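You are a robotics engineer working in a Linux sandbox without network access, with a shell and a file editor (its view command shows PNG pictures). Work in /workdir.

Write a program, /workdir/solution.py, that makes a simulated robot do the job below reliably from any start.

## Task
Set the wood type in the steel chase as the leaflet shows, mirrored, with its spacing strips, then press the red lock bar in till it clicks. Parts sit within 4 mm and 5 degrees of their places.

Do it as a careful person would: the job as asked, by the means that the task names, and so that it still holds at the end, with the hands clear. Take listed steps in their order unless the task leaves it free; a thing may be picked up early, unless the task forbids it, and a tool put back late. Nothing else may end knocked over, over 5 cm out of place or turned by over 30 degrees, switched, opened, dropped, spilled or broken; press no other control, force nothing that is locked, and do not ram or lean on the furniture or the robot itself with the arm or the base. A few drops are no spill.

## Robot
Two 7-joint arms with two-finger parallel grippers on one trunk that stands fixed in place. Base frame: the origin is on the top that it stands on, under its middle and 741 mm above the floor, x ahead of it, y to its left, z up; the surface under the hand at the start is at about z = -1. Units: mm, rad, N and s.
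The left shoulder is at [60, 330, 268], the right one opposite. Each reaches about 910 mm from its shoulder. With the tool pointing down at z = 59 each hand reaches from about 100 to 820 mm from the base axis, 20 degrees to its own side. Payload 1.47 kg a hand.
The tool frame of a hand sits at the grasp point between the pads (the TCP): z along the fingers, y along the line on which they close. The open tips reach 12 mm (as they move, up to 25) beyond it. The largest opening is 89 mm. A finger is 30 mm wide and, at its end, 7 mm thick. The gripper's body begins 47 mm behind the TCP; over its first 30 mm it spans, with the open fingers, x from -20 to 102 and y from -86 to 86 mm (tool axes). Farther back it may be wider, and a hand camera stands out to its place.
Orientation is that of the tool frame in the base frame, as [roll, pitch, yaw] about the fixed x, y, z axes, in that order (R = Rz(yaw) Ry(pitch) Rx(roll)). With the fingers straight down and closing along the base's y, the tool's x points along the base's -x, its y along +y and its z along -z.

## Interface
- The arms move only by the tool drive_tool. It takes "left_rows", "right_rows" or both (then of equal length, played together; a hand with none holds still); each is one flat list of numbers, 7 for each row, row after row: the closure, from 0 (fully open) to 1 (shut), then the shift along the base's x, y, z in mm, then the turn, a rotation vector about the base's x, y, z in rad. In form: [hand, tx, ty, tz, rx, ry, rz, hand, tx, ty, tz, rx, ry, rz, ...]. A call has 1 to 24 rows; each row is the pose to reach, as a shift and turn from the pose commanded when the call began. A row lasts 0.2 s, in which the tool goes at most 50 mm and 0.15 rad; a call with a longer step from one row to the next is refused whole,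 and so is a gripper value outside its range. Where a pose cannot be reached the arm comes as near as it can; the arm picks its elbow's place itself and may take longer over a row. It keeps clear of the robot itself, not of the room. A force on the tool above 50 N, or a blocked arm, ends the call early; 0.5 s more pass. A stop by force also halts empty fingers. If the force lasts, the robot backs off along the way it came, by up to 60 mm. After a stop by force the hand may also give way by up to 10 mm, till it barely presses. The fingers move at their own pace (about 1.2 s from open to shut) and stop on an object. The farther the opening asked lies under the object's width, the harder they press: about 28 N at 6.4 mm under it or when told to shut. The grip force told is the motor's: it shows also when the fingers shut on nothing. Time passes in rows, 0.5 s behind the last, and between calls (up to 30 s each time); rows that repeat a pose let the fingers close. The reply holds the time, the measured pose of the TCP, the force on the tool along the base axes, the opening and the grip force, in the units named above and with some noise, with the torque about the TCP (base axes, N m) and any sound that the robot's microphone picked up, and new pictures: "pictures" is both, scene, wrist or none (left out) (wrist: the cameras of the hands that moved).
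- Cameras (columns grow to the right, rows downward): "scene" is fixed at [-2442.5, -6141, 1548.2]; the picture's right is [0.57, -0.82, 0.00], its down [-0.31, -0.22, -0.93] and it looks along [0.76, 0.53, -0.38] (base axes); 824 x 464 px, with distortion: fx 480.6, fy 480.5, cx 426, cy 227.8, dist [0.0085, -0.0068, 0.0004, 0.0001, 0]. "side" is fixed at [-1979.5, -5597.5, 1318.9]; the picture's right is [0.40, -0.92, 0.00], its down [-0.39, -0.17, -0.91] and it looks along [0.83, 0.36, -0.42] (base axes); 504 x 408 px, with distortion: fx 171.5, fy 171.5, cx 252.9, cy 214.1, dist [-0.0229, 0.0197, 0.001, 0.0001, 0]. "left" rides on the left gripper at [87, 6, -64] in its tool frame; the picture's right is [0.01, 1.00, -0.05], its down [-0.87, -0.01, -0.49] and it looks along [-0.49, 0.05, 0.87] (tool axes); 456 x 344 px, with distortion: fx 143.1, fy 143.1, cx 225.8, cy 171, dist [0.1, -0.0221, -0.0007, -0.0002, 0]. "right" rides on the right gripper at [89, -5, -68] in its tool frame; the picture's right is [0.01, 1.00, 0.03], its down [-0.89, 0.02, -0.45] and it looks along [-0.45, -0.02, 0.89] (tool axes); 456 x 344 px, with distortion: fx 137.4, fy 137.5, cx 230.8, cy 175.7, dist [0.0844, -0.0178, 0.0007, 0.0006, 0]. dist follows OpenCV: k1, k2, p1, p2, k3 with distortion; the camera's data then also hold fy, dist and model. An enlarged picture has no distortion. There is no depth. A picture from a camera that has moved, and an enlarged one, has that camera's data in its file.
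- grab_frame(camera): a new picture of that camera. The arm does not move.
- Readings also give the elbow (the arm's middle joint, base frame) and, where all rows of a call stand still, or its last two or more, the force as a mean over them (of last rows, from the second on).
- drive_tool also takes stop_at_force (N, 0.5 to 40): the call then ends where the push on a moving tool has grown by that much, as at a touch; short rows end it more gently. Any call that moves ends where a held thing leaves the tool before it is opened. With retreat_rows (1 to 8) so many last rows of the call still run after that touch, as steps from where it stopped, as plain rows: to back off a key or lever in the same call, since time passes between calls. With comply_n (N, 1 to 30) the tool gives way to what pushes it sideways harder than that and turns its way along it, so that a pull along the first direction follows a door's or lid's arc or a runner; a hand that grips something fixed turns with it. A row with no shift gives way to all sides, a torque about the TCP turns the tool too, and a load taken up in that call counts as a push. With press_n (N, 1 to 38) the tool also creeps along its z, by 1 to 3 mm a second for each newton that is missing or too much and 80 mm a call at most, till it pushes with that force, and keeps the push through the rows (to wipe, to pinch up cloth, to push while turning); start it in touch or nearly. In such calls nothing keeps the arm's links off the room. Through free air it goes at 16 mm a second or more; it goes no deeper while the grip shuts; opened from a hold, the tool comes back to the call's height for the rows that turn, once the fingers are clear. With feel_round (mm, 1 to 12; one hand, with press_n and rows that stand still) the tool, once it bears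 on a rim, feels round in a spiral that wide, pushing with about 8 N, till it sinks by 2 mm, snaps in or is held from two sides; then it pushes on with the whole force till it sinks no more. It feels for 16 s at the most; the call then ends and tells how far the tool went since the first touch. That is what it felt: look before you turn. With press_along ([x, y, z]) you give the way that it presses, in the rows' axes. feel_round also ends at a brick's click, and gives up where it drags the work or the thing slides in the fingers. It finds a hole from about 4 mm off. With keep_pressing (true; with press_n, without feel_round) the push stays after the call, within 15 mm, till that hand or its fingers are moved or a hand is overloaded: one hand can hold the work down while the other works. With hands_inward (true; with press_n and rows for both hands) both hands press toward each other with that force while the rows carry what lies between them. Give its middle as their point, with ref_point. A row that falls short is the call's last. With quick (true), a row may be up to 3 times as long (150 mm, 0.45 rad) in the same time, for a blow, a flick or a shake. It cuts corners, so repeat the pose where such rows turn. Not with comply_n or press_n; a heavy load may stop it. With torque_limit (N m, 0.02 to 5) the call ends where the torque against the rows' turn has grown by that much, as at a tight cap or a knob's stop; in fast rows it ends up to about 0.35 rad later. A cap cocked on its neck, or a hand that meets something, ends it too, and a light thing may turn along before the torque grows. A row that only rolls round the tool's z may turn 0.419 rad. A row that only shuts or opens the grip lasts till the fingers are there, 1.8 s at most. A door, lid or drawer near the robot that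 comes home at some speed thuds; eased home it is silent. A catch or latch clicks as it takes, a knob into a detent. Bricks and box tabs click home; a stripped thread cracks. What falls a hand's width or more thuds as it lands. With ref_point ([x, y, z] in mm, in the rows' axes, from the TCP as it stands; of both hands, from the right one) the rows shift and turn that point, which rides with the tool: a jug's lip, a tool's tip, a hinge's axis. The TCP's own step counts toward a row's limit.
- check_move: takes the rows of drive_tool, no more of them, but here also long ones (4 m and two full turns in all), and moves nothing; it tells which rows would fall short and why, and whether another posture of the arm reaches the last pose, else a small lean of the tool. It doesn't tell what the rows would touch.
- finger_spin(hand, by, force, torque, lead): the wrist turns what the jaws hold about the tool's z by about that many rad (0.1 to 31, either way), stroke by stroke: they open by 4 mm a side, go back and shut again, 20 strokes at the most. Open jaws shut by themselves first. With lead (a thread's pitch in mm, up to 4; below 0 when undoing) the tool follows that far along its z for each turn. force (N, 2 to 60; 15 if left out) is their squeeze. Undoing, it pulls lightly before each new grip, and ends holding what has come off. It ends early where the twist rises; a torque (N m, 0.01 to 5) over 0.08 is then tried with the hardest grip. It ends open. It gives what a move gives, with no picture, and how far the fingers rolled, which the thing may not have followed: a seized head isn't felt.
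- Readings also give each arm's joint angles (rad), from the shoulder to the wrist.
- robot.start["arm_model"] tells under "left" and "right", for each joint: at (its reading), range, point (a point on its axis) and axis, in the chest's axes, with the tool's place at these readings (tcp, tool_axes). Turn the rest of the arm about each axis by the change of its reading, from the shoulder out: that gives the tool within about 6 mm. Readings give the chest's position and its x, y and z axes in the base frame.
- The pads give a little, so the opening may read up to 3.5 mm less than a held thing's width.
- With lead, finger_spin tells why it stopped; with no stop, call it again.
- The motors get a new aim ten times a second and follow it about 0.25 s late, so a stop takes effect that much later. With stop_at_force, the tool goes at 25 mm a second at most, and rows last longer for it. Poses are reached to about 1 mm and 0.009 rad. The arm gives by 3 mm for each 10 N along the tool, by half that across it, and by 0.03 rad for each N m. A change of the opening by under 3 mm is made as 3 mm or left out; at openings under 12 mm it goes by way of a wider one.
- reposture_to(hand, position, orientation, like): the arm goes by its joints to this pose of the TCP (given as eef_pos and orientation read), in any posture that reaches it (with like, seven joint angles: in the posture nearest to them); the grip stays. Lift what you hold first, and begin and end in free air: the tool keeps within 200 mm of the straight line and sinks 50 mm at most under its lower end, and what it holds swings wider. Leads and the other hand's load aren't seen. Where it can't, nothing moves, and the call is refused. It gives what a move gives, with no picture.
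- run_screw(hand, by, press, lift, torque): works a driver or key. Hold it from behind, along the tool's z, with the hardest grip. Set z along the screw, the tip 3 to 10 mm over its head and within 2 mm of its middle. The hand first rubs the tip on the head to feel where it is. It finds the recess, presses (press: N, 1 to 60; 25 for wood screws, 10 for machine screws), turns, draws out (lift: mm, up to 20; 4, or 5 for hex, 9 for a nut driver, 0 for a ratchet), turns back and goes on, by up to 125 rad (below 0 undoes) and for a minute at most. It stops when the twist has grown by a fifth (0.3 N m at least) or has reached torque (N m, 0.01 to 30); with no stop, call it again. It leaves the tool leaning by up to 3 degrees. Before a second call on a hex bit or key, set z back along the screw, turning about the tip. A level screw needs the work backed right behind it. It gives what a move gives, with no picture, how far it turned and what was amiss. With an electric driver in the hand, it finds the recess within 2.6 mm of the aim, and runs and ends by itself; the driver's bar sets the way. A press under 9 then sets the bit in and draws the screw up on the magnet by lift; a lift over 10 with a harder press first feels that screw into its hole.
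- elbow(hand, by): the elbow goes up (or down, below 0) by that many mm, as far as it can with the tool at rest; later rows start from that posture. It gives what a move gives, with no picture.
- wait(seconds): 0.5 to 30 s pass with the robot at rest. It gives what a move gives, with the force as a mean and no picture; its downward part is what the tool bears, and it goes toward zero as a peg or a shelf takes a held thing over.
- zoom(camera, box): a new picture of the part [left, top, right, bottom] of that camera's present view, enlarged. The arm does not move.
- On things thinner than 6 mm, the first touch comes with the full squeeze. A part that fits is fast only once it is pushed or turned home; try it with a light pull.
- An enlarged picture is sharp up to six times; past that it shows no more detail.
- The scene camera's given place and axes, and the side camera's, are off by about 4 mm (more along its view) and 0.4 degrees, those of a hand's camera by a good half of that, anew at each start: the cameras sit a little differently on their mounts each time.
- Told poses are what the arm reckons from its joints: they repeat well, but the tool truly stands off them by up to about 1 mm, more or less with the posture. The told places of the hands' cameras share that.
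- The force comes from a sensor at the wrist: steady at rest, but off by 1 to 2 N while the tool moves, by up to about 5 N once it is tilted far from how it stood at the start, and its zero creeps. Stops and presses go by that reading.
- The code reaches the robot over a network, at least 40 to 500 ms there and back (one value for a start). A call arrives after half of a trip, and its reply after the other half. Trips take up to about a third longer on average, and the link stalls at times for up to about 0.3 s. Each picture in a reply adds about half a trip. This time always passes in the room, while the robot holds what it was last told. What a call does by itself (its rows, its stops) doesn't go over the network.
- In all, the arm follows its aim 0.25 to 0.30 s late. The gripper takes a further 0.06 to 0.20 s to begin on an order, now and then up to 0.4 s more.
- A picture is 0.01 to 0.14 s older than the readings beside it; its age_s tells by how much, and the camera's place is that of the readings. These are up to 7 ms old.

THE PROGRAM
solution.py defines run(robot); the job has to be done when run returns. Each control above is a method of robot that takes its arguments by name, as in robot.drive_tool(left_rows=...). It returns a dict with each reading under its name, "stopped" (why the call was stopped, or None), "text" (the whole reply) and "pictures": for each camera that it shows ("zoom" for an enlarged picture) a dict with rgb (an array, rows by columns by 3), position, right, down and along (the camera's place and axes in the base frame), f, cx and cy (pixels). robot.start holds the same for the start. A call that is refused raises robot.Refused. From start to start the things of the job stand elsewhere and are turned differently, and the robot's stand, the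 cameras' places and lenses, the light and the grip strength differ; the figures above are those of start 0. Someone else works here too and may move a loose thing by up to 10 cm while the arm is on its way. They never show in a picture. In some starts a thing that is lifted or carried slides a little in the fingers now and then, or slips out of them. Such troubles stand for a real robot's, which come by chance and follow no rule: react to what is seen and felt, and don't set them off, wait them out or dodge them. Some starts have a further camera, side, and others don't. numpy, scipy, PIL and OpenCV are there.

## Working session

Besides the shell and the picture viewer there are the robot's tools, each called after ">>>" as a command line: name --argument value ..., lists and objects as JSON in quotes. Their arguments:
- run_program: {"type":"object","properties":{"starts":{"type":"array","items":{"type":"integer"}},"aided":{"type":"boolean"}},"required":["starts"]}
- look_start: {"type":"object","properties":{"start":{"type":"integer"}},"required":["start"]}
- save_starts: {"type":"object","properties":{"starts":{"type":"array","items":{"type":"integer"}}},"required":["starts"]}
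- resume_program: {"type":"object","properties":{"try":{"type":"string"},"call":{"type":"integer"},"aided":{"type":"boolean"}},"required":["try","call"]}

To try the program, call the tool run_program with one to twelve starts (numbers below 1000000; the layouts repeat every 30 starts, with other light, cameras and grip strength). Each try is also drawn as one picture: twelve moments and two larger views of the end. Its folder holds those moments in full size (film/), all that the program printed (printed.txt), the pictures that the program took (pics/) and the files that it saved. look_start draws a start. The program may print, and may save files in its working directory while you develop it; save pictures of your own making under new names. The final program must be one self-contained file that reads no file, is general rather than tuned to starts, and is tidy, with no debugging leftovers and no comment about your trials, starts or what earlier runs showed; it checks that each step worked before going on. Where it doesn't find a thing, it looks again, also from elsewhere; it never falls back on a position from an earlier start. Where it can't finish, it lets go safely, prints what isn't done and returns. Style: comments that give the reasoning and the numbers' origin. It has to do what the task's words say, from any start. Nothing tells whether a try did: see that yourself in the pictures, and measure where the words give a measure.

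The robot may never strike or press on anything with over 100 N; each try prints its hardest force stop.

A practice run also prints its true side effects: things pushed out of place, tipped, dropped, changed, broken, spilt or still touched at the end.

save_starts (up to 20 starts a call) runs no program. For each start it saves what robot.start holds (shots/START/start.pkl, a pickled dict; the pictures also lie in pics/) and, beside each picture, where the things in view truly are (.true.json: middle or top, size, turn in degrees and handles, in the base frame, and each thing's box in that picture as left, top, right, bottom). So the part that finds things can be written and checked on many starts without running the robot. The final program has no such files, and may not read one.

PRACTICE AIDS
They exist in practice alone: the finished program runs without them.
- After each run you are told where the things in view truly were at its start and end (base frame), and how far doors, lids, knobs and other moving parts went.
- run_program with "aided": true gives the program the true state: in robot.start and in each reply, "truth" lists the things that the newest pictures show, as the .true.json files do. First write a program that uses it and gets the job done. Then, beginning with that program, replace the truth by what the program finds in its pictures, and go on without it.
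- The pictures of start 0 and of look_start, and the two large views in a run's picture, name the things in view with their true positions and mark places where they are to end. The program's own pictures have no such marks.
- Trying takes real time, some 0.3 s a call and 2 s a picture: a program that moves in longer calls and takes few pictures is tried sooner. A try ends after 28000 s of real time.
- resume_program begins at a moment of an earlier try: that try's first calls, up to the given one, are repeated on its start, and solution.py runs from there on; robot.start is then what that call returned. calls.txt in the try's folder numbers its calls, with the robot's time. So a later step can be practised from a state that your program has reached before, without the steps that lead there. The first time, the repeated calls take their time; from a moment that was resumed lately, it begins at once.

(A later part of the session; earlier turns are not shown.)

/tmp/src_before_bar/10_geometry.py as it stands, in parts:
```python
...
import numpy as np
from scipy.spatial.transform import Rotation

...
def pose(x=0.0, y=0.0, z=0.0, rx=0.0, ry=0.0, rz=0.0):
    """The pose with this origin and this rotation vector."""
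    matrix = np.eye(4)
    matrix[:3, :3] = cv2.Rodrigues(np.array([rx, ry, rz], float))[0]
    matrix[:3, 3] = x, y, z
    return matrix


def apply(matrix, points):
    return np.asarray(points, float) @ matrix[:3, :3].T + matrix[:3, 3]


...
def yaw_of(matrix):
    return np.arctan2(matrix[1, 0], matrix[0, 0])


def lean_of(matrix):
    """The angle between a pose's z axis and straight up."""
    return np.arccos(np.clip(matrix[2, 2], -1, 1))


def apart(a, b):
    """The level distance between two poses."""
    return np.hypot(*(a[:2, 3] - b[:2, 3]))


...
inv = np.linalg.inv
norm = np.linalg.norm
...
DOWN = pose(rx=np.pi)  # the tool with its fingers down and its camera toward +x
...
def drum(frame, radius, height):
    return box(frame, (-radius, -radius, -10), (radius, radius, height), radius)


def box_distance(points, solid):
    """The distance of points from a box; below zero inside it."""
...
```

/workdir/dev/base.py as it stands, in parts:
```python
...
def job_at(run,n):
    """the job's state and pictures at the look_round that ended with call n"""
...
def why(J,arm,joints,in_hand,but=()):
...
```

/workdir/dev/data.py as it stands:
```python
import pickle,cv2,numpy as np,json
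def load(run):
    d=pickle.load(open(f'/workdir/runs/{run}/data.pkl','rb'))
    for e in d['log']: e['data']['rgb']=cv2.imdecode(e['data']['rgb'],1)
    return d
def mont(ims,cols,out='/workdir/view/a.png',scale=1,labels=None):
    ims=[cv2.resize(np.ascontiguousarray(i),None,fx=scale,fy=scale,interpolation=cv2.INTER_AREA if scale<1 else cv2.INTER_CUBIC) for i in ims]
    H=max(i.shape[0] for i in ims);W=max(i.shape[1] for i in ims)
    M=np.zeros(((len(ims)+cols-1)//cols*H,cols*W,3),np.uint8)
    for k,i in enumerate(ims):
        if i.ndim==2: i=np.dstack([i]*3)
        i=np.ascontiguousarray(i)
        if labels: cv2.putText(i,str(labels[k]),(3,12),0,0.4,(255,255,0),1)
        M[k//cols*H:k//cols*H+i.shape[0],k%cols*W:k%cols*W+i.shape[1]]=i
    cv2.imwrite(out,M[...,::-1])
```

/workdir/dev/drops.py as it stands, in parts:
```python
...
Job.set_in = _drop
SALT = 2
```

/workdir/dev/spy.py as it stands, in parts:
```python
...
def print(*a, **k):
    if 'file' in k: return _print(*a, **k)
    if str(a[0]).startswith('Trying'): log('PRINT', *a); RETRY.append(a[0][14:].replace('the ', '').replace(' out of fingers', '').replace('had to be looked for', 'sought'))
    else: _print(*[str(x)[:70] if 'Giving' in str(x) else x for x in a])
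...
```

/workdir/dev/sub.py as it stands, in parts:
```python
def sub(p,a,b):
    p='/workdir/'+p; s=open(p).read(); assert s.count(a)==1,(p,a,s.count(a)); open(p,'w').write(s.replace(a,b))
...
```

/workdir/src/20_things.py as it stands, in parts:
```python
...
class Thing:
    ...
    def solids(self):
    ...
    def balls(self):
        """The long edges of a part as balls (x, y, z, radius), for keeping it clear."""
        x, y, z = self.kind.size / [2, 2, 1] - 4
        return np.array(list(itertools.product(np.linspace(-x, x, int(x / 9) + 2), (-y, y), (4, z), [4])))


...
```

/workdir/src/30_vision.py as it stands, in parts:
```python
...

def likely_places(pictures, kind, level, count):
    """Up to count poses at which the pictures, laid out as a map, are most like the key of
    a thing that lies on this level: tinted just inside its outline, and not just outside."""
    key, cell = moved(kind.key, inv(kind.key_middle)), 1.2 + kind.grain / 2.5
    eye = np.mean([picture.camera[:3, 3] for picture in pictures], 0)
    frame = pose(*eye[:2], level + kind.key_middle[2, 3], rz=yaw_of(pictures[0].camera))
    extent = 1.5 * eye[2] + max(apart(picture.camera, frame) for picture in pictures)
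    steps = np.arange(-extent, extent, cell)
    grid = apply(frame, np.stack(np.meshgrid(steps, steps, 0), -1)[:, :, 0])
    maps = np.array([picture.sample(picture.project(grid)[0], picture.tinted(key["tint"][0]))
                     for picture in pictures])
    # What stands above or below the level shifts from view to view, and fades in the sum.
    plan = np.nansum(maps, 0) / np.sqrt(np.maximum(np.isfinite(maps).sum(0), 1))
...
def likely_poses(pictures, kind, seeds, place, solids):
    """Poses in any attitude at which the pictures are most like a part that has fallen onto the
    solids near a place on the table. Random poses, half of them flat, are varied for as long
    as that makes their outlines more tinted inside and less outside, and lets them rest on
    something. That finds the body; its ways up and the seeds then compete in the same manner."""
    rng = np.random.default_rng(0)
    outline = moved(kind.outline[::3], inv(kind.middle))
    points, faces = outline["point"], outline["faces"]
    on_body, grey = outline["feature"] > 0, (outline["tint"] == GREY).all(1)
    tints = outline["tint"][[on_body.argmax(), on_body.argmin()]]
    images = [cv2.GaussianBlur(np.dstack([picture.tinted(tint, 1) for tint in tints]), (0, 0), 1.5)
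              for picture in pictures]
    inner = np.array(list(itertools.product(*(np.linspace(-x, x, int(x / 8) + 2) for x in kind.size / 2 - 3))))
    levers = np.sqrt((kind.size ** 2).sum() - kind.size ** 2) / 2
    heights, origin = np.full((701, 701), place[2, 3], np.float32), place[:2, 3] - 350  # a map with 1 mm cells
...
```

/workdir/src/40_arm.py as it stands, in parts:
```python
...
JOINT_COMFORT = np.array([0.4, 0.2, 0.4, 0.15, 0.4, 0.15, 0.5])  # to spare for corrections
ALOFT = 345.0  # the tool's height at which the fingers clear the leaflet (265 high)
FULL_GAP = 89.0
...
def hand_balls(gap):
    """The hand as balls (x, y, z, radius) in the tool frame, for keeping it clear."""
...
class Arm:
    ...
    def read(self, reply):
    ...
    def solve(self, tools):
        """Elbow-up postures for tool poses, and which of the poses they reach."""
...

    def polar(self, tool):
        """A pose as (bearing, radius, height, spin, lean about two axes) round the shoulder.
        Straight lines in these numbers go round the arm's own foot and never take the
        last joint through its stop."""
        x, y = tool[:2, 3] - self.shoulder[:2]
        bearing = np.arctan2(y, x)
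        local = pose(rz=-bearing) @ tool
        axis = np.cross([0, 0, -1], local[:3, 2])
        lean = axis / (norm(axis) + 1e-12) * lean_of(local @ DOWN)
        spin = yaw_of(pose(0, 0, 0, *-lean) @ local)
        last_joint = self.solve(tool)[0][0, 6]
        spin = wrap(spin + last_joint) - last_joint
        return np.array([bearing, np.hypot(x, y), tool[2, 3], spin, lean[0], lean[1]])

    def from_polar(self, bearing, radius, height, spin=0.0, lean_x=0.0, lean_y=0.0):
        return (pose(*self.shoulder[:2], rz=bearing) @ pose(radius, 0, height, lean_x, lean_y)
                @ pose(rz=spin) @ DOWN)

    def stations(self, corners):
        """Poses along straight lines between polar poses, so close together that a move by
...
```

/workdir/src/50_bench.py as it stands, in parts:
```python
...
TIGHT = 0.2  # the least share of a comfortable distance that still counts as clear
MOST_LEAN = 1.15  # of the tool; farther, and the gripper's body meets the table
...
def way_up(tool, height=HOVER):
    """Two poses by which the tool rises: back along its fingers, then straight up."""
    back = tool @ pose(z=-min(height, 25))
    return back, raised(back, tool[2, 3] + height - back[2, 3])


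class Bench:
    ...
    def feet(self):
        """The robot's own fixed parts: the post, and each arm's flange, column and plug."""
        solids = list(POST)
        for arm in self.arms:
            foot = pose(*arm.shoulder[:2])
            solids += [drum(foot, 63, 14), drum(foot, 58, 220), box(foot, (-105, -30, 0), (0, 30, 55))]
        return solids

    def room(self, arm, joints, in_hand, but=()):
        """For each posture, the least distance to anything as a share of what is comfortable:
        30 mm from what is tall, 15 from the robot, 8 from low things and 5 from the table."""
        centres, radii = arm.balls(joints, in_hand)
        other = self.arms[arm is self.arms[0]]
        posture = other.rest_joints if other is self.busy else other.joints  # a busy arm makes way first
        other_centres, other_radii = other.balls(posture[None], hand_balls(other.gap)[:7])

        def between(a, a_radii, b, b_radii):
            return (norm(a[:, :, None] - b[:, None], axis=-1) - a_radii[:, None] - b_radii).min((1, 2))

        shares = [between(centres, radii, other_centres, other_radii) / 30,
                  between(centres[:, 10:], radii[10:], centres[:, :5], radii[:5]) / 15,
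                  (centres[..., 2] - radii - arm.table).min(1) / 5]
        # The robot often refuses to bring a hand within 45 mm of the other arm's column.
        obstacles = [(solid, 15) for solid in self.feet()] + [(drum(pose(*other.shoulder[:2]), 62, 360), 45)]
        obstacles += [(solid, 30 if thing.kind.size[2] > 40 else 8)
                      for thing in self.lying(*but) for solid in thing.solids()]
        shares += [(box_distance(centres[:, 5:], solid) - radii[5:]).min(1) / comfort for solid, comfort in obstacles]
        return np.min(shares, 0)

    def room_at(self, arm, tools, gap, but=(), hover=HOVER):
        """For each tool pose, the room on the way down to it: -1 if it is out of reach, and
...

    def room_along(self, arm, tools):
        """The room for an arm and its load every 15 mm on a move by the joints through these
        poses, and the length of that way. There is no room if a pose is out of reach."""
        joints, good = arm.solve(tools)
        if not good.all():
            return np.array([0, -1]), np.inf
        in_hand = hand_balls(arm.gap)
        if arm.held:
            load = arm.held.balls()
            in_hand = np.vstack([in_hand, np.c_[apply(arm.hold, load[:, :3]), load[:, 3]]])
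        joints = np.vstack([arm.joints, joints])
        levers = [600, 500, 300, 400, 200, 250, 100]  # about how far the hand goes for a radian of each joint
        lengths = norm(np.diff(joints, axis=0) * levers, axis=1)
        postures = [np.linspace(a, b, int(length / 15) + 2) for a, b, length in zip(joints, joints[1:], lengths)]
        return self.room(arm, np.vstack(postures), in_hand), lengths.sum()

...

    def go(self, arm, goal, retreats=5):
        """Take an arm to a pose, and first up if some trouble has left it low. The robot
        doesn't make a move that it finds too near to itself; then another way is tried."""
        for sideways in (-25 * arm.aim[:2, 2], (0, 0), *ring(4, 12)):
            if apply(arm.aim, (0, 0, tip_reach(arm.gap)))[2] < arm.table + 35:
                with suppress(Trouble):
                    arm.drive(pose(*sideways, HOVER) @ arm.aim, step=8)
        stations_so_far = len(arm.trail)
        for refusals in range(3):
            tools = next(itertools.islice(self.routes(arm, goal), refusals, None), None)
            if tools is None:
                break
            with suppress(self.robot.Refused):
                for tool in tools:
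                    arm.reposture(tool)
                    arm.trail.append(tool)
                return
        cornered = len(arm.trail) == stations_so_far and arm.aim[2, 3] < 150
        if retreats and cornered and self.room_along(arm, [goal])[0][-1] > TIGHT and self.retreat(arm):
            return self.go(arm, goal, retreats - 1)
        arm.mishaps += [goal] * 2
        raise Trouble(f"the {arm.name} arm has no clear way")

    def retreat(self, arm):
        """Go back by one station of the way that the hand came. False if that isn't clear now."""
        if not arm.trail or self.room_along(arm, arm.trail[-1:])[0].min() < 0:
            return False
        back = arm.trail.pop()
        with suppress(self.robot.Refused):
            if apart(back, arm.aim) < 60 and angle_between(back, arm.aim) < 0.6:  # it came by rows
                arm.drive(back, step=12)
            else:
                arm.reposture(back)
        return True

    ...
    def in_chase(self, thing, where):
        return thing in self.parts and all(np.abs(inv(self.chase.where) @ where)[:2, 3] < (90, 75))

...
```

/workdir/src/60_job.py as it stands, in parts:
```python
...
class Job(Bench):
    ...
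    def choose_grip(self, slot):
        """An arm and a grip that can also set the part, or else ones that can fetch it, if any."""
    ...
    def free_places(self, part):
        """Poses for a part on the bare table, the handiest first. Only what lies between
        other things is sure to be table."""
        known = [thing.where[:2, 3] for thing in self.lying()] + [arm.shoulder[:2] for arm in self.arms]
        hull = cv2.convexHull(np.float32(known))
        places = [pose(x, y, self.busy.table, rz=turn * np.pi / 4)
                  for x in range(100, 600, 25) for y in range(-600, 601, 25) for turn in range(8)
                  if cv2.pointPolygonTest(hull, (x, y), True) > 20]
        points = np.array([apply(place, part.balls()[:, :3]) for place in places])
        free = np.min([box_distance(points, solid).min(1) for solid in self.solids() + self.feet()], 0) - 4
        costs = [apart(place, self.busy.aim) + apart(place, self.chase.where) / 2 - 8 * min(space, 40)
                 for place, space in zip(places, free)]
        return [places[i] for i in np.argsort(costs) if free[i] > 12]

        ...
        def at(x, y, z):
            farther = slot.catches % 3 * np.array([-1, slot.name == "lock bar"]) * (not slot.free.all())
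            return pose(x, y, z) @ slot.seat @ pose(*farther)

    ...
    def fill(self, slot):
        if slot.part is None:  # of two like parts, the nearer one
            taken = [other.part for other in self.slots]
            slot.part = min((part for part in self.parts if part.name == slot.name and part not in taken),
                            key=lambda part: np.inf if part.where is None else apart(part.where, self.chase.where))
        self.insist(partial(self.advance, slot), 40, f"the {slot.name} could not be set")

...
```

```bash
cd /workdir/dev && cat > /tmp/e.py <<'E'
from sub import *
B='src/50_bench.py'; A='src/40_arm.py'; J='src/60_job.py'; T='src/20_things.py'; G='src/10_geometry.py'
sub(G,"from scipy.spatial","from scipy.sparse.csgraph import dijkstra\nfrom scipy.spatial")
sub(B,"""        # The robot often refuses to bring a hand within 45 mm of the other arm's column.
        obstacles = [(solid, 15) for solid in self.feet()] + [(drum(pose(*other.shoulder[:2]), 62, 360), 45)]""","""        # The robot often refuses to bring a hand within 45 mm of the other arm's column.
        obstacles = [(solid, 15) for solid in self.feet()] + [(drum(pose(*other.shoulder[:2]), 62, 360), 85)]""")
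sub(A,"""ALOFT = 345.0""","""LEVERS = np.array([600, 500, 300, 400, 200, 250, 100])  # about how far the hand goes for a radian
ALOFT = 345.0""")
sub(A,'''    def polar(self, tool):
''','''    def hand_and_load(self):
        """The balls that ride on the tool now."""
        if not self.held:
            return hand_balls(self.gap)
        load = self.held.balls()
        return np.vstack([hand_balls(self.gap), np.c_[apply(self.hold, load[:, :3]), load[:, 3]]])

    def polar(self, tool):
''')
between(B,"    def room_along(self","    def go(self",'''    def room_along(self, arm, joints):
        """The room for an arm and its load every 15 mm on a move through these postures."""
        steps = [np.linspace(a, b, int(norm((b - a) * LEVERS) / 15) + 2) for a, b in zip(joints, joints[1:])]
        return self.room(arm, np.vstack(steps), arm.hand_and_load())

    def routes(self, arm, goal):
        """Clear ways to a pose as lists of stations, the best first: straight there, or
        higher, or along another circle round the shoulder, or else winding ones."""
        start, end = arm.polar(arm.aim), arm.polar(goal)
        top = max(start[2], end[2])
        detours = [[np.r_[at[0], radius or at[1], height, at[3:]] for at in (start, end)]
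                   for height in np.unique(np.clip([top, top + 50, top + 150, ALOFT], 0, max(top, ALOFT)))
                   for radius in (None, 250, 330, 450)]
        least = min(TIGHT, self.room_along(arm, [arm.joints] * 2)[0] - 0.05)
        found = []
        for detour in [[], *detours]:
            tools = arm.stations([start, *detour, end])
            joints, good = arm.solve(tools)
            room = self.room_along(arm, [arm.joints, *joints])
            if good.all() and room.min() >= 1 and not detour:
                yield tools
            elif good.all() and room.min() >= least:
                fall = (max(tool[2, 3] for tool in tools) - top) * bool(arm.held)  # loads are kept low
                found.append((np.sum(15 + 300 * np.maximum(1 - room, 0)) + 10 * fall, tools))
        yield from (tools for _, tools in sorted(found, key=lambda route: route[0]))
        for _ in range(3 if good[-1] and room[-1] >= least else 0):
            yield from self.winding_route(arm, start, end, least)

    def winding_route(self, arm, start, end, least):
        """Yields a way through random poses about two polar ones, if it finds one. The shortest
        chain of them is checked, and its links that aren't clear are struck out, till one holds."""
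        spread = RANDOM.uniform(0.1, 1, (1500, 1)) * [0.6, 120, 100, 1.5, 0.4, 0.4]
        knots = RANDOM.choice([start, end], 1500) + RANDOM.normal(size=(1500, 6)) * spread
        tools = np.array([arm.from_polar(*knot) for knot in (start, end, *knots)])
        joints, good = arm.solve(tools)
        joints[0] = arm.joints
        rooms = self.room(arm, joints, arm.hand_and_load()).clip(0, 2)
        good &= (rooms > 0.5) & (tools[:, 2, 2] < -np.cos(MOST_LEAN))
        good[:2] = True
        tools, joints, rooms = tools[good][:400], joints[good][:400], rooms[good][:400]
        costs = norm((joints - joints[:, None]) * LEVERS, axis=2) ** 1.5 / (2 + rooms + rooms[:, None]) + 100
        clear = {}
        for _ in range(150):
            lengths, onward = dijkstra(costs, indices=1, return_predecessors=True)
            chain = [0]
            while onward[chain[-1]] >= 0:
                chain.append(onward[chain[-1]])
            for a, b in zip(chain, chain[1:]):
                if (a, b) not in clear:
                    clear[a, b] = self.room_along(arm, joints[[a, b]]).min() >= least
                if not clear[a, b]:
                    costs[a, b] = costs[b, a] = lengths[0] = np.inf
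            if lengths[0] < np.inf:
                yield list(tools[chain[1:]])
                return

''')
sub(B,"self.room_along(arm, [goal])[0][-1] > TIGHT","self.room_at(arm, [goal], arm.gap, hover=0)[0] > TIGHT")
sub(B,"self.room_along(arm, arm.trail[-1:])[0].min() < 0","self.room_along(arm, [arm.joints, *arm.solve(arm.trail[-1])[0]]).min() < 0")
sub(G,"UP = np","RANDOM = np.random.default_rng(0)\nUP = np")
E
PYTHONPATH=. python /tmp/e.py; cat > t43.py <<'E'
from base import *
import time
J,pics,d=job_at('027_start22',293)
L,R=J.arms
slot=J.slots[4]; part=slot.part; part.where=pose(-73,65,-0.4,rz=np.radians(-169))
for k in range(9):
    arm,grip=J.choose_grip(slot)
    if arm is None: print('none'); break
    J.busy=arm; arm.gap=grip.gap
    goal=way_up(part.where@grip.tool)[1]
    t=time.time(); r=list(J.routes(arm,goal)); q=arm.solve(goal)[0]
    print(arm.name,round(lean_of(grip.tool@DOWN),2),grip.width,'room',J.room_at(arm,[part.where@grip.tool],grip.gap),why(J,arm,q,hand_balls(arm.gap))[:2],[len(x) for x in r],round(time.time()-t,1))
    arm.mishaps+=[goal]*2
E
python t43.py
```

```text
left 0.75 42.0 room [0.66] [(0.66, 'foot2', (0, 23)), (1.17, 'foot3', (0, 21))] [7] 6.2
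right 0.75 42.0 room [0.66] [(0.66, 'foot2', (0, 53)), (1.17, 'foot3', (0, 42))] [] 7.5
right 0.75 42.0 room [0.66] [(0.66, 'foot2', (0, 23)), (1.17, 'foot3', (0, 21))] [9] 7.2
left 0.45 32.0 room [0.23] [(1.8, 'foot0', (0, 43)), (3.02, 'foot2', (0, 22))] [7, 7, 8, 9, 8] 2.1
left 0.6 42.0 room [0.25] [(0.44, 'foot2', (0, 58)), (0.65, 'foot3', (0, 41))] [8, 11] 4.9
left 0.75 42.0 room [0.24] [(0.66, 'foot2', (0, 23)), (1.17, 'foot3', (0, 21))] [9] 6.1
right 0.75 42.0 room [0.24] [(0.66, 'foot2', (0, 53)), (1.17, 'foot3', (0, 42))] [] 6.3
right 0.75 42.0 room [0.24] [(0.66, 'foot2', (0, 23)), (1.17, 'foot3', (0, 21))] [9] 6.7
none
```

```bash
cd /workdir/dev && cat > t44.py <<'E'
# hard routing cases: t44.py make | test k/n
from base import *
import time
def job():
    J,pics,d=job_at('027_start22',293); return J
if sys.argv[1]=='make':
    J=job(); rng=np.random.default_rng(int(sys.argv[2][0])); C=[]; n=0
    J.winding_route=lambda *a:iter(())
    t0=time.time()
    while time.time()-t0<400:
        slot=J.slots[rng.choice([4,4,7,13])]; part=slot.part=slot.part or [p for p in J.parts if p.name==slot.name and not J.in_chase(p,p.where)][0]; old=part.where
        w=pose(rng.uniform(-130,250),rng.uniform(-500,500),-0.4,rz=rng.uniform(-3.2,3.2))
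        if rng.random()<.25: w=J.things[15].where@pose(rng.uniform(-280,280),rng.uniform(-160,100),0,rz=rng.uniform(-3,3))
        if min(box_distance(apply(w,part.balls()[:,:3]),s).min() for s in J.solids(part)+J.feet())<22: continue
        part.where=w; J.busy=None
        for a in J.arms: a.aim=a.rest; a.joints=a.rest_joints; a.held=None
        arm,grip=J.choose_grip(slot); n+=1
        if arm is None: print('x nogrip',part.name,w[:2,3].round(),round(yaw_of(w),1))
        else:
            J.busy=arm; arm.gap=grip.gap; goal=way_up(w@grip.tool)[1]
            if next(J.routes(arm,goal),None) is None: C.append((J.things.index(part),w,arm.name,grip.gap,None,arm.rest,goal))
            arm.aim=goal; arm.joints=arm.solve(goal)[0][0]; arm.held=part; arm.hold=inv(grip.tool); arm.gap=grip.width
            out=arm.from_polar(-0.8*arm.side,400,120)
            if next(J.routes(arm,out),None) is None: C.append((J.things.index(part),w,arm.name,arm.gap,arm.hold,goal,out))
            arm.held=None
        part.where=old
    print('x',n,len(C)); pickle.dump(C,open(f'hard{sys.argv[2][0]}.pkl','wb'))
else:
    J=job(); C=pickle.load(open(f'hard{sys.argv[2][0]}.pkl','rb')); out=[]; t0=time.time()
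    for i,w,name,gap,hold,a,b in C:
        part=J.things[i]; old=part.where; part.where=w
        for x in J.arms: x.aim=x.rest; x.joints=x.rest_joints; x.held=None
        arm=J.busy=J.arms[name=='right']; arm.gap=gap; arm.aim=a; arm.joints=arm.solve(a)[0][0]
        if hold is not None: arm.held,arm.hold=part,hold
        r=list(J.routes(arm,b)); out.append(len(r))
        if len(sys.argv)>3: print('x',part.name,w[:2,3].round(),name,hold is not None,[len(x) for x in r])
        part.where=old
    print('x',''.join(map(str,out)),sum(out),sum(o>0 for o in out),len(out),round((time.time()-t0)/len(out),1))
E
./par t44.py make
```

```text
x 714 475
x 728 436
x nogrip R [ -80. -298.] 3.0
x nogrip R [ -91. -331.] -0.8
x nogrip R [ -98. -341.] 0.8
x nogrip R [ 11. -96.] 0.1
x nogrip R [-105.  335.] -0.8
x nogrip R [-107.  337.] -2.3
x nogrip R [-107. -298.] 0.9
x nogrip R [-111. -320.] 0.8
x nogrip R [-112.  338.] -2.2
x nogrip R [-115.  301.] 0.6
x nogrip R [-118. -355.] 2.1
x nogrip R [-81. 368.] -0.6
x nogrip R [-91. 361.] 1.1
x nogrip brown strip [  39. -150.] -0.9
x nogrip brown strip [  80. -133.] 1.6
x nogrip brown strip [ -75. -286.] -2.4
x nogrip brown strip [ -79. -250.] 0.4
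x nogrip brown strip [ -85. -236.] -0.0
x nogrip brown strip [-108.  374.] 0.7
x nogrip brown strip [-109. -401.] -0.3
x nogrip brown strip [-115. -394.] -3.1
x nogrip brown strip [-120.  396.] -2.7
x nogrip brown strip [-122.  232.] 3.0
x nogrip brown strip [-16. 246.] 2.8
x nogrip brown strip [-76. 429.] -2.8
x nogrip brown strip [-86. 266.] 3.1
x nogrip lock bar [ -35. -419.] -0.4
x nogrip lock bar [ -66. -415.] 2.8
x nogrip lock bar [ -67. -256.] -2.6
x nogrip lock bar [ -69. -413.] 0.1
x nogrip lock bar [ -98. -411.] 0.1
x nogrip lock bar [ 31. 159.] -1.6
x nogrip lock bar [ 50. 166.] -1.8
x nogrip lock bar [-116.  425.] -3.0
x nogrip lock bar [-121.  350.] -2.6
x nogrip lock bar [-74. 430.] -3.0
x nogrip lock bar [-81. 262.] 2.6
```

```bash
cd /workdir/dev && ./par t44.py test v
```

```text
Still running in the background as job /tmp/bash_jobs.1000/f3abc225956b (pid 10011).
```

```bash
kill -- -$(cat /tmp/bash_jobs.1000/f3abc225956b/pid); cd /workdir/dev && python - <<'E'
from base import *
for k in '01':
    C=pickle.load(open(f'hard{k}.pkl','rb'))
    print(sum(c[4] is None for c in C),sum(c[4] is not None for c in C),sum(c[2]=='left' for c in C), np.histogram([c[1][0,3] for c in C],[-200,-50,0,50,100,150,250,700])[0])
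E
sed -i "s/C=pickle.load(open(f'hard{sys.argv\[2\]\[0\]}.pkl','rb'));/C=pickle.load(open(f'hard{sys.argv[2][0]}.pkl','rb'))[:30];/" t44.py; timeout 500 ./par t44.py test v
```

```text
203 233 201 [320  79  26   8   0   0   3]
221 254 219 [310  94  48  14   1   1   7]
x 313331333333331333332203332333 78 29 30 2.4
x 330223333331033133333033323333 74 27 30 2.1
x R [  14. -173.] right False [9, 10, 9]
x R [  14. -173.] right True [5, 6, 5]
x R [ -11. -245.] right False [10, 9, 9]
x R [ -11. -245.] right True [5, 5, 5]
x R [ -65. -108.] right False [6, 9, 7]
x R [ -65. -108.] right True [5, 5, 5]
x R [ -7. 217.] left True [4, 5, 6]
x R [ -72. -160.] right False [9, 10, 8]
x R [ -72. -160.] right True [6, 6]
x R [ -97. -130.] right False [8, 10, 9]
x R [ -97. -130.] right True [5]
x R [ -99. -147.] right False [8, 9, 8]
x R [ -99. -147.] right True [5, 6, 5]
x R [ 15. 176.] left False [9, 10, 10]
x R [ 15. 176.] left True [5, 5, 5]
x R [-103. -181.] right False [11, 5, 9]
x R [-103. -181.] right True [5, 6, 6]
x R [-106.  337.] left False [6, 9, 8]
x R [-106.  337.] left True [6, 6, 5]
x R [-109. -263.] right False [9, 8, 8]
x R [-109. -263.] right True [6, 5, 7]
x R [-110.  122.] left False [7, 8, 9]
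x R [-125.  -66.] right False [11]
x R [-125.  -66.] right True []
x R [-27. 173.] left False [10, 8, 9]
x R [-27. 173.] left True [7, 6, 5]
x R [-42. 151.] left False [8, 8, 10]
x R [-42. 151.] left True [4]
x R [-44. 123.] left False [9, 7, 10]
x R [-44. 123.] left True [6, 5, 5]
x R [-49.  95.] left False [9, 10, 8]
x R [-49.  95.] left True [5, 5, 6]
x R [-90.  92.] left False [9, 9, 9]
x R [-90.  92.] left True [6, 7, 6]
x brown strip [  20. -212.] right False [8, 8, 10]
x brown strip [  20. -212.] right True [6, 6, 6]
x brown strip [ -48. -181.] right False [11, 8, 9]
x brown strip [ -48. -181.] right True [6, 5, 7]
x brown strip [-109. -274.] right False [8, 7, 11]
x brown strip [-109. -274.] right True [6, 6]
x brown strip [-127.  146.] left False [9, 8, 7]
x brown strip [-127.  146.] left True [5]
x brown strip [-89.  19.] left False [9, 9]
x brown strip [-89.  19.] left True []
x lock bar [  17. -161.] right False [9, 8, 9]
x lock bar [  17. -161.] right True [6, 5, 5]
x lock bar [ -67. -104.] right False [8, 9]
x lock bar [ -67. -104.] right True [5, 6]
x lock bar [-124.   64.] left False [10, 7, 9]
x lock bar [-124.   64.] left True []
x lock bar [-129. -134.] right False [9, 8, 9]
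x lock bar [-129. -134.] right True [7]
x lock bar [-24. 152.] left False [9, 8, 9]
x lock bar [-24. 152.] left True [6, 6, 6]
x lock bar [-48. 196.] left False [9, 7, 8]
x lock bar [-48. 196.] left True [5, 5]
x lock bar [-70. 257.] left True [5, 4, 4]
x lock bar [-86. 229.] right True []
```

```bash
cd /workdir/dev && cat > /tmp/e.py <<'E'
from sub import *
B='src/50_bench.py'; A='src/40_arm.py'; J='src/60_job.py'; T='src/20_things.py'; G='src/10_geometry.py'; V='src/30_vision.py'
sub(B,"""        for _ in range(3 if good[-1] and room[-1] >= least else 0):
            yield from self.winding_route(arm, start, end, least)
""","""        if good[-1] and room[-1] >= least:
            yield from filter(None, (self.winding_route(arm, start, end, least) for _ in range(4)))
""")
sub(B,'''"""Yields a way through random poses about two polar ones, if it finds one. The shortest
        chain of them is checked, and its links that aren't clear are struck out, till one holds."""''','''"""A way through random poses about two polar ones, or None. The shortest chain of them
        is checked, and its links that aren't clear are struck out, till one holds."""''')
sub(B,"""            if lengths[0] < np.inf:
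                yield list(tools[chain[1:]])
                return
""","""            if lengths[0] < np.inf or len(chain) == 1:
                return list(tools[chain[1:]]) or None
        return None
""")
sub(B,"""        if retreats and cornered and self.room_at(arm, [goal], arm.gap, hover=0)[0] > TIGHT and self.retreat(arm):
            return self.go(arm, goal, retreats - 1)
""","""        if retreats and cornered and self.room_toward(arm, goal)[-1] > TIGHT and self.retreat(arm):
            return self.go(arm, goal, retreats - 1)
""")
sub(B,"self.room_along(arm, [arm.joints, *arm.solve(arm.trail[-1])[0]]).min() < 0","self.room_toward(arm, arm.trail[-1]).min() < 0")
sub(B,"self.room_along(arm, [arm.joints] * 2)[0] - 0.05","self.room_toward(arm, arm.aim)[0] - 0.05")
sub(B,"""    def routes(self""","""    def room_toward(self, arm, tool):
        return self.room_along(arm, [arm.joints, *arm.solve(tool)[0]])

    def routes(self""")
E
PYTHONPATH=. python /tmp/e.py; python t43.py | head -3; sed -n 255,310p ../src/30_vision.py;  cd ..; W=170 dev/lg 027_start41 | grep -B6 -A1 "PRINT.*fell short" | grep -v TROUBLE | head -40
```

```text
left 0.75 42.0 room [0.66] [(0.66, 'foot2', (0, 23)), (1.17, 'foot3', (0, 21))] [7] 8.2
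right 0.75 42.0 room [0.66] [(0.66, 'foot2', (0, 53)), (1.17, 'foot3', (0, 42))] [] 10.1
right 0.75 42.0 room [0.66] [(0.66, 'foot2', (0, 23)), (1.17, 'foot3', (0, 21))] [9] 10.9
        changes = np.tile(np.eye(4), (len(poses), 1, 1))
        changes[:, :3, :3] = Rotation.from_rotvec(rng.normal(size=(len(poses), 3)) * turn).as_matrix()
        changes[:, :3, 3] = rng.normal(size=(len(poses), 3)) * shift
        return poses @ changes

    def best(poses, depth, count, spacing):
        rates = np.concatenate([rate(some, depth) for some in np.array_split(poses, len(poses) // 1000 + 1)])
        chosen = []
        for _ in range(count):
            chosen.append(poses[rates.argmax()])
            rates[norm((poses - chosen[-1])[:, :3, 3], axis=1) <= spacing] -= 1
        return np.array(chosen)

    def climb(poses, scatters):
        for scatter in scatters:
            sizes = np.tile(np.linspace(0, scatter, 30), len(poses))[:, None]
            trials = shaken(poses.repeat(30, 0), sizes, sizes / levers)
            poses = trials[rate(trials, 1 + scatter / 2).reshape(-1, 30).argmax(1) + 30 * np.arange(len(poses))]
        return poses

    count = 20000
    poses = shaken(np.tile(place, (count, 1, 1)), (55, 55, 0), (0, 0, 9))
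    poses = poses @ rng.choice([way for way in WAYS_UP if kind.name in TYPE or abs(way[2, 0]) < 0.5], count)
    poses = shaken(poses, 0, np.linspace(-15, 15, count).clip(0)[:, None] / levers)
    poses[:, 2, 3] += sunk(poses)
    poses = best(climb(best(poses, 6, 60, 5), (8, 8, 6, 5, 4, 3)), 2, 4, 12)
    poses = np.array([found @ way for found in poses for way in WAYS_UP] + [seed @ kind.middle for seed in seeds])
    return list(best(climb(poses, (5, 5, 4, 4, 3, 3, 2, 2, 1)), 1.5, 20, 0.7) @ inv(kind.middle))


def contrast(pictures, outline, poses):
    """For each pose, how much more tinted the pictures are 15 mm inside an outline than outside."""
    total = 0
    for picture in pictures:
        image = picture.tinted(outline["tint"][0])
        inside, outside = (picture.sample(picture.project([apply(where, outline["point"] + way * outline["faces"][:, 0])
                                                           for where in poses])[0], image) for way in (-15, 15))
        total += np.nansum(inside - outside, 1)
    return total


def sightings(pictures, kind, level):
    """Where things of a kind are seen, as (evidence, pose). Views that agree add up;
    a look-alike that isn't on the table seems to be elsewhere in each."""
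    if kind.name == "leaflet":  # too large for one view, and its key is just like the table's edge
        poses = sum(likely_places(pictures, kind, level, 50), [pose()])
        best = poses[np.argmax(contrast(pictures, kind.outline[::2], poses))]
        candidates = [(picture, [best]) for picture in pictures]
    else:
        candidates = [(picture, ways) for picture in pictures for ways in likely_places([picture], kind, level, 4)]
    reaches = 2 * kind.grain, kind.grain, 2, 1.5
    fits = [max((Fit([picture], kind.outline, way, (5, 5, 2, 0, 0, 0.1), reaches, glare=False) for way in ways),
                key=lambda fit: fit.worth) for picture, ways in candidates]
    return [(fit.worth + sum(other.worth for other in fits if apart(fit.where, other.where) < 18), fit.where)
            for fit in fits if fit.worth > 0]
[580 963] grip right tilt 0.75 width 24.0 gap 37.0 [35 0 3]
[581 966] . drive r 2 [-63.2 -689.7 345.6] F [0.7 0.2 -0.4] gap 36.7 
[581 966] park left
[587 976] sight r lock bar [167.51 -335.54 -4.68] [0. 0. -1788.] score 0.90 weak 0.67 seen 0.27 err [0.51 1.46 0.82] -0.4deg tilt 0 
[588 981] . drive r 23 [153.4 -398.7 40.1] F [-0.4 -1.5 0.1] gap 36.7 
[588 981] PRINT Trying again: the right arm fell short of a pose.
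[588 981] pick lock bar
--
[589 982] . drive l 2 [-62.6 689.6 345.1] F [-0.5 0.4 -0.3] gap 36.7 
[589 982] park right
[590 984] . drive r 6 [150.1 -415. 82.3] F [-0.3 -1.4 0.3] gap 36.7 
[597 996] sight l lock bar [166.26 -338.23 -4.38] [1. 1. -1782.] score 1.00 weak 1.00 seen 0.75 err [-0.74 -1.24 1.12] -0.1deg tilt 0 
[598 1000] . drive l 20 [176.2 -293.6 39.3] F [0.5 0.6 0.6] gap 36.7 
[598 1000] PRINT Trying again: the left arm fell short of a pose.
[598 1000] pick lock bar
[598 1000] grip left tilt 0.3 width 24.0 gap 37.0 [-35 0 3]
[599 1002] . drive l 6 [177.4 -285.6 80.4] F [0.5 0.9 0.6] gap 36.7 
[602 1009] sight l lock bar [165.91 -340.23 -4.42] [3. 2. -1783.] score 0.95 weak 0.87 seen 0.73 err [-1.1 -3.27 1.08] -0.1deg tilt 0 
[603 1013] . drive l 20 [175.5 -294.2 44.3] F [0.3 0.6 0.2] gap 36.7 
[603 1013] PRINT Trying again: the left arm fell short of a pose.
[603 1013] pick lock bar
```

```bash
cd /workdir; W=150 dev/lg 027_start41 603 680 | grep -E "grip|REFUSED|set_aside|held|PRINT" | uniq -f2 | head -40; for r in runs/0*_start11; do echo $r; W=150 dev/lg ${r#runs/} | grep -A200 "pick lock" | grep -E "grip|PRINT|held" | cut -c1-70 | head -12; done
```

```text
[603 1013] PRINT Trying again: the left arm fell short of a pose.
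[603 1013] grip right tilt 0.6 width 24.0 gap 37.0 [-35 0 3]
[615 1038] held lock bar tips [-40.5 -0.17 13.32] axis [527.72 -0.06] yaw -1 score 0.85 weak 0.85 seen 0.27 err [-2.47 -8.92 0.85] -0.3deg tilt 0
[616 1040] set_aside right
[621 1046] held lock bar tips [-34.91 -0.27 12.81] axis [575.47 0.46] yaw 0 score 0.73 weak 0.42 seen 0.27 err [-1.89 1.72 -1.02] 0.0deg tilt 2
[624 1054] grip left tilt 0.0 width 12 gap 20 [0 -4 15]
[631 1068] REFUSED reposture_to [202.83 -272.17 76.4 ] it found no way there; nothing moved
[635 1073] PRINT Trying again: the left arm has no clear way.
[635 1073] grip left tilt 0.0 width 12 gap 20 [0 -4 15]
[637 1078] REFUSED reposture_to [202.83 -272.17 76.4 ] it found no way there; nothing moved
[639 1078] PRINT Trying again: the left arm has no clear way.
[639 1078] grip left tilt 0.0 width 12 gap 20 [0 -4 15]
[641 1084] REFUSED reposture_to [202.83 -272.17 76.4 ] it found no way there; nothing moved
[643 1084] PRINT Trying again: the left arm has no clear way.
[643 1084] grip left tilt 0.0 width 12 gap 20 [0 -4 15]
[645 1090] REFUSED reposture_to [202.83 -272.17 76.4 ] it found no way there; nothing moved
[647 1090] PRINT Trying again: the left arm has no clear way.
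[647 1090] grip right tilt 0.6 width 24.0 gap 37.0 [0 0 3]
[658 1115] held lock bar tips [0.91 -0.4 11.36] axis [564.87 -0.01] yaw -4 score 0.71 weak 0.45 seen 0.27 err [-1.21 1.3 0.68] 0.2deg tilt 0
[659 1117] set_aside right
[663 1121] held lock bar tips [0.29 0.01 10.86] axis [550.51 -1.58] yaw -4 score 0.90 weak 0.82 seen 0.28 err [-0.22 -2.12 1.1 ] 0.2deg tilt 0
[666 1129] grip left tilt 0.0 width 12 gap 20 [0 -4 15]
[673 1144] REFUSED reposture_to [246. -325. 76.4] it found no way there; nothing moved
[675 1144] PRINT Trying again: the left arm has no clear way.
[675 1144] grip left tilt 0.0 width 12 gap 20 [0 -4 15]
[676 1144] REFUSED reposture_to [246. -325. 76.4] it found no way there; nothing moved
runs/020_start11
[619 1012] grip left tilt 0.3 width 24.0 gap 37.0 [-35 0 3]
[625 1025] PRINT Trying again: the left arm fell short of a pose.
[625 1025] grip left tilt 0.3 width 24.0 gap 37.0 [-35 0 3]
[630 1037] PRINT Trying again: the left arm fell short of a pose.
[630 1037] grip right tilt 0.75 width 24.0 gap 37.0 [35 0 3]
[642 1062] held lock bar tips [33.5 0.25 10.3 ] axis [-638.71 0.55] ya
[645 1066] held lock bar tips [33.86 0.31 4.73] axis [-524.62 0.04] ya
[648 1073] grip left tilt 0.15 width 24.0 gap 37.0 [0 0 3]
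[657 1090] PRINT Trying again: the left arm has no clear way.
[657 1090] grip left tilt 0.0 width 12 gap 20 [0 -4 15]
[663 1097] PRINT Trying again: the left arm has no clear way.
[663 1097] grip left tilt 0.0 width 12 gap 20 [0 -4 15]
```

```bash
cd /workdir/dev && cat > /tmp/e.py <<'E'
from sub import *
B='src/50_bench.py'; A='src/40_arm.py'; J='src/60_job.py'; T='src/20_things.py'; G='src/10_geometry.py'; V='src/30_vision.py'
sub(J,'''        """Poses for a part on the bare table, the handiest first. Only what lies between
        other things is sure to be table."""''','''        """Poses for a part on the bare table, the handiest first. Only what lies between other
        things is sure to be table, and within 230 mm of a column both arms are cramped."""''')
sub(J,"""- 8 * min(space, 40)
                 for place, space in zip(places, free)]""","""- 8 * min(space, 40)
                 - 8 * min(230, *(apart(place, pose(*arm.shoulder)) for arm in self.arms))
                 for place, space in zip(places, free)]""")
sub(J,"partial(self.advance, slot), 40,","partial(self.advance, slot), 60,")
sub(V,"    rng = np.random.default_rng(0)\n","")
s=open('/workdir/'+V).read().replace('rng.','RANDOM.').replace('\n\n\n\ndef likely_places','\n\n\ndef likely_places'); open('/workdir/'+V,'w').write(s)
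E
PYTHONPATH=. python /tmp/e.py; sed -i 's/^SALT = 2/SALT = 3/' drops.py; cat spy.py drops.py > spydrops.py; ./build.sh dev/spydrops.py
```

```text
1995 solution.py
```

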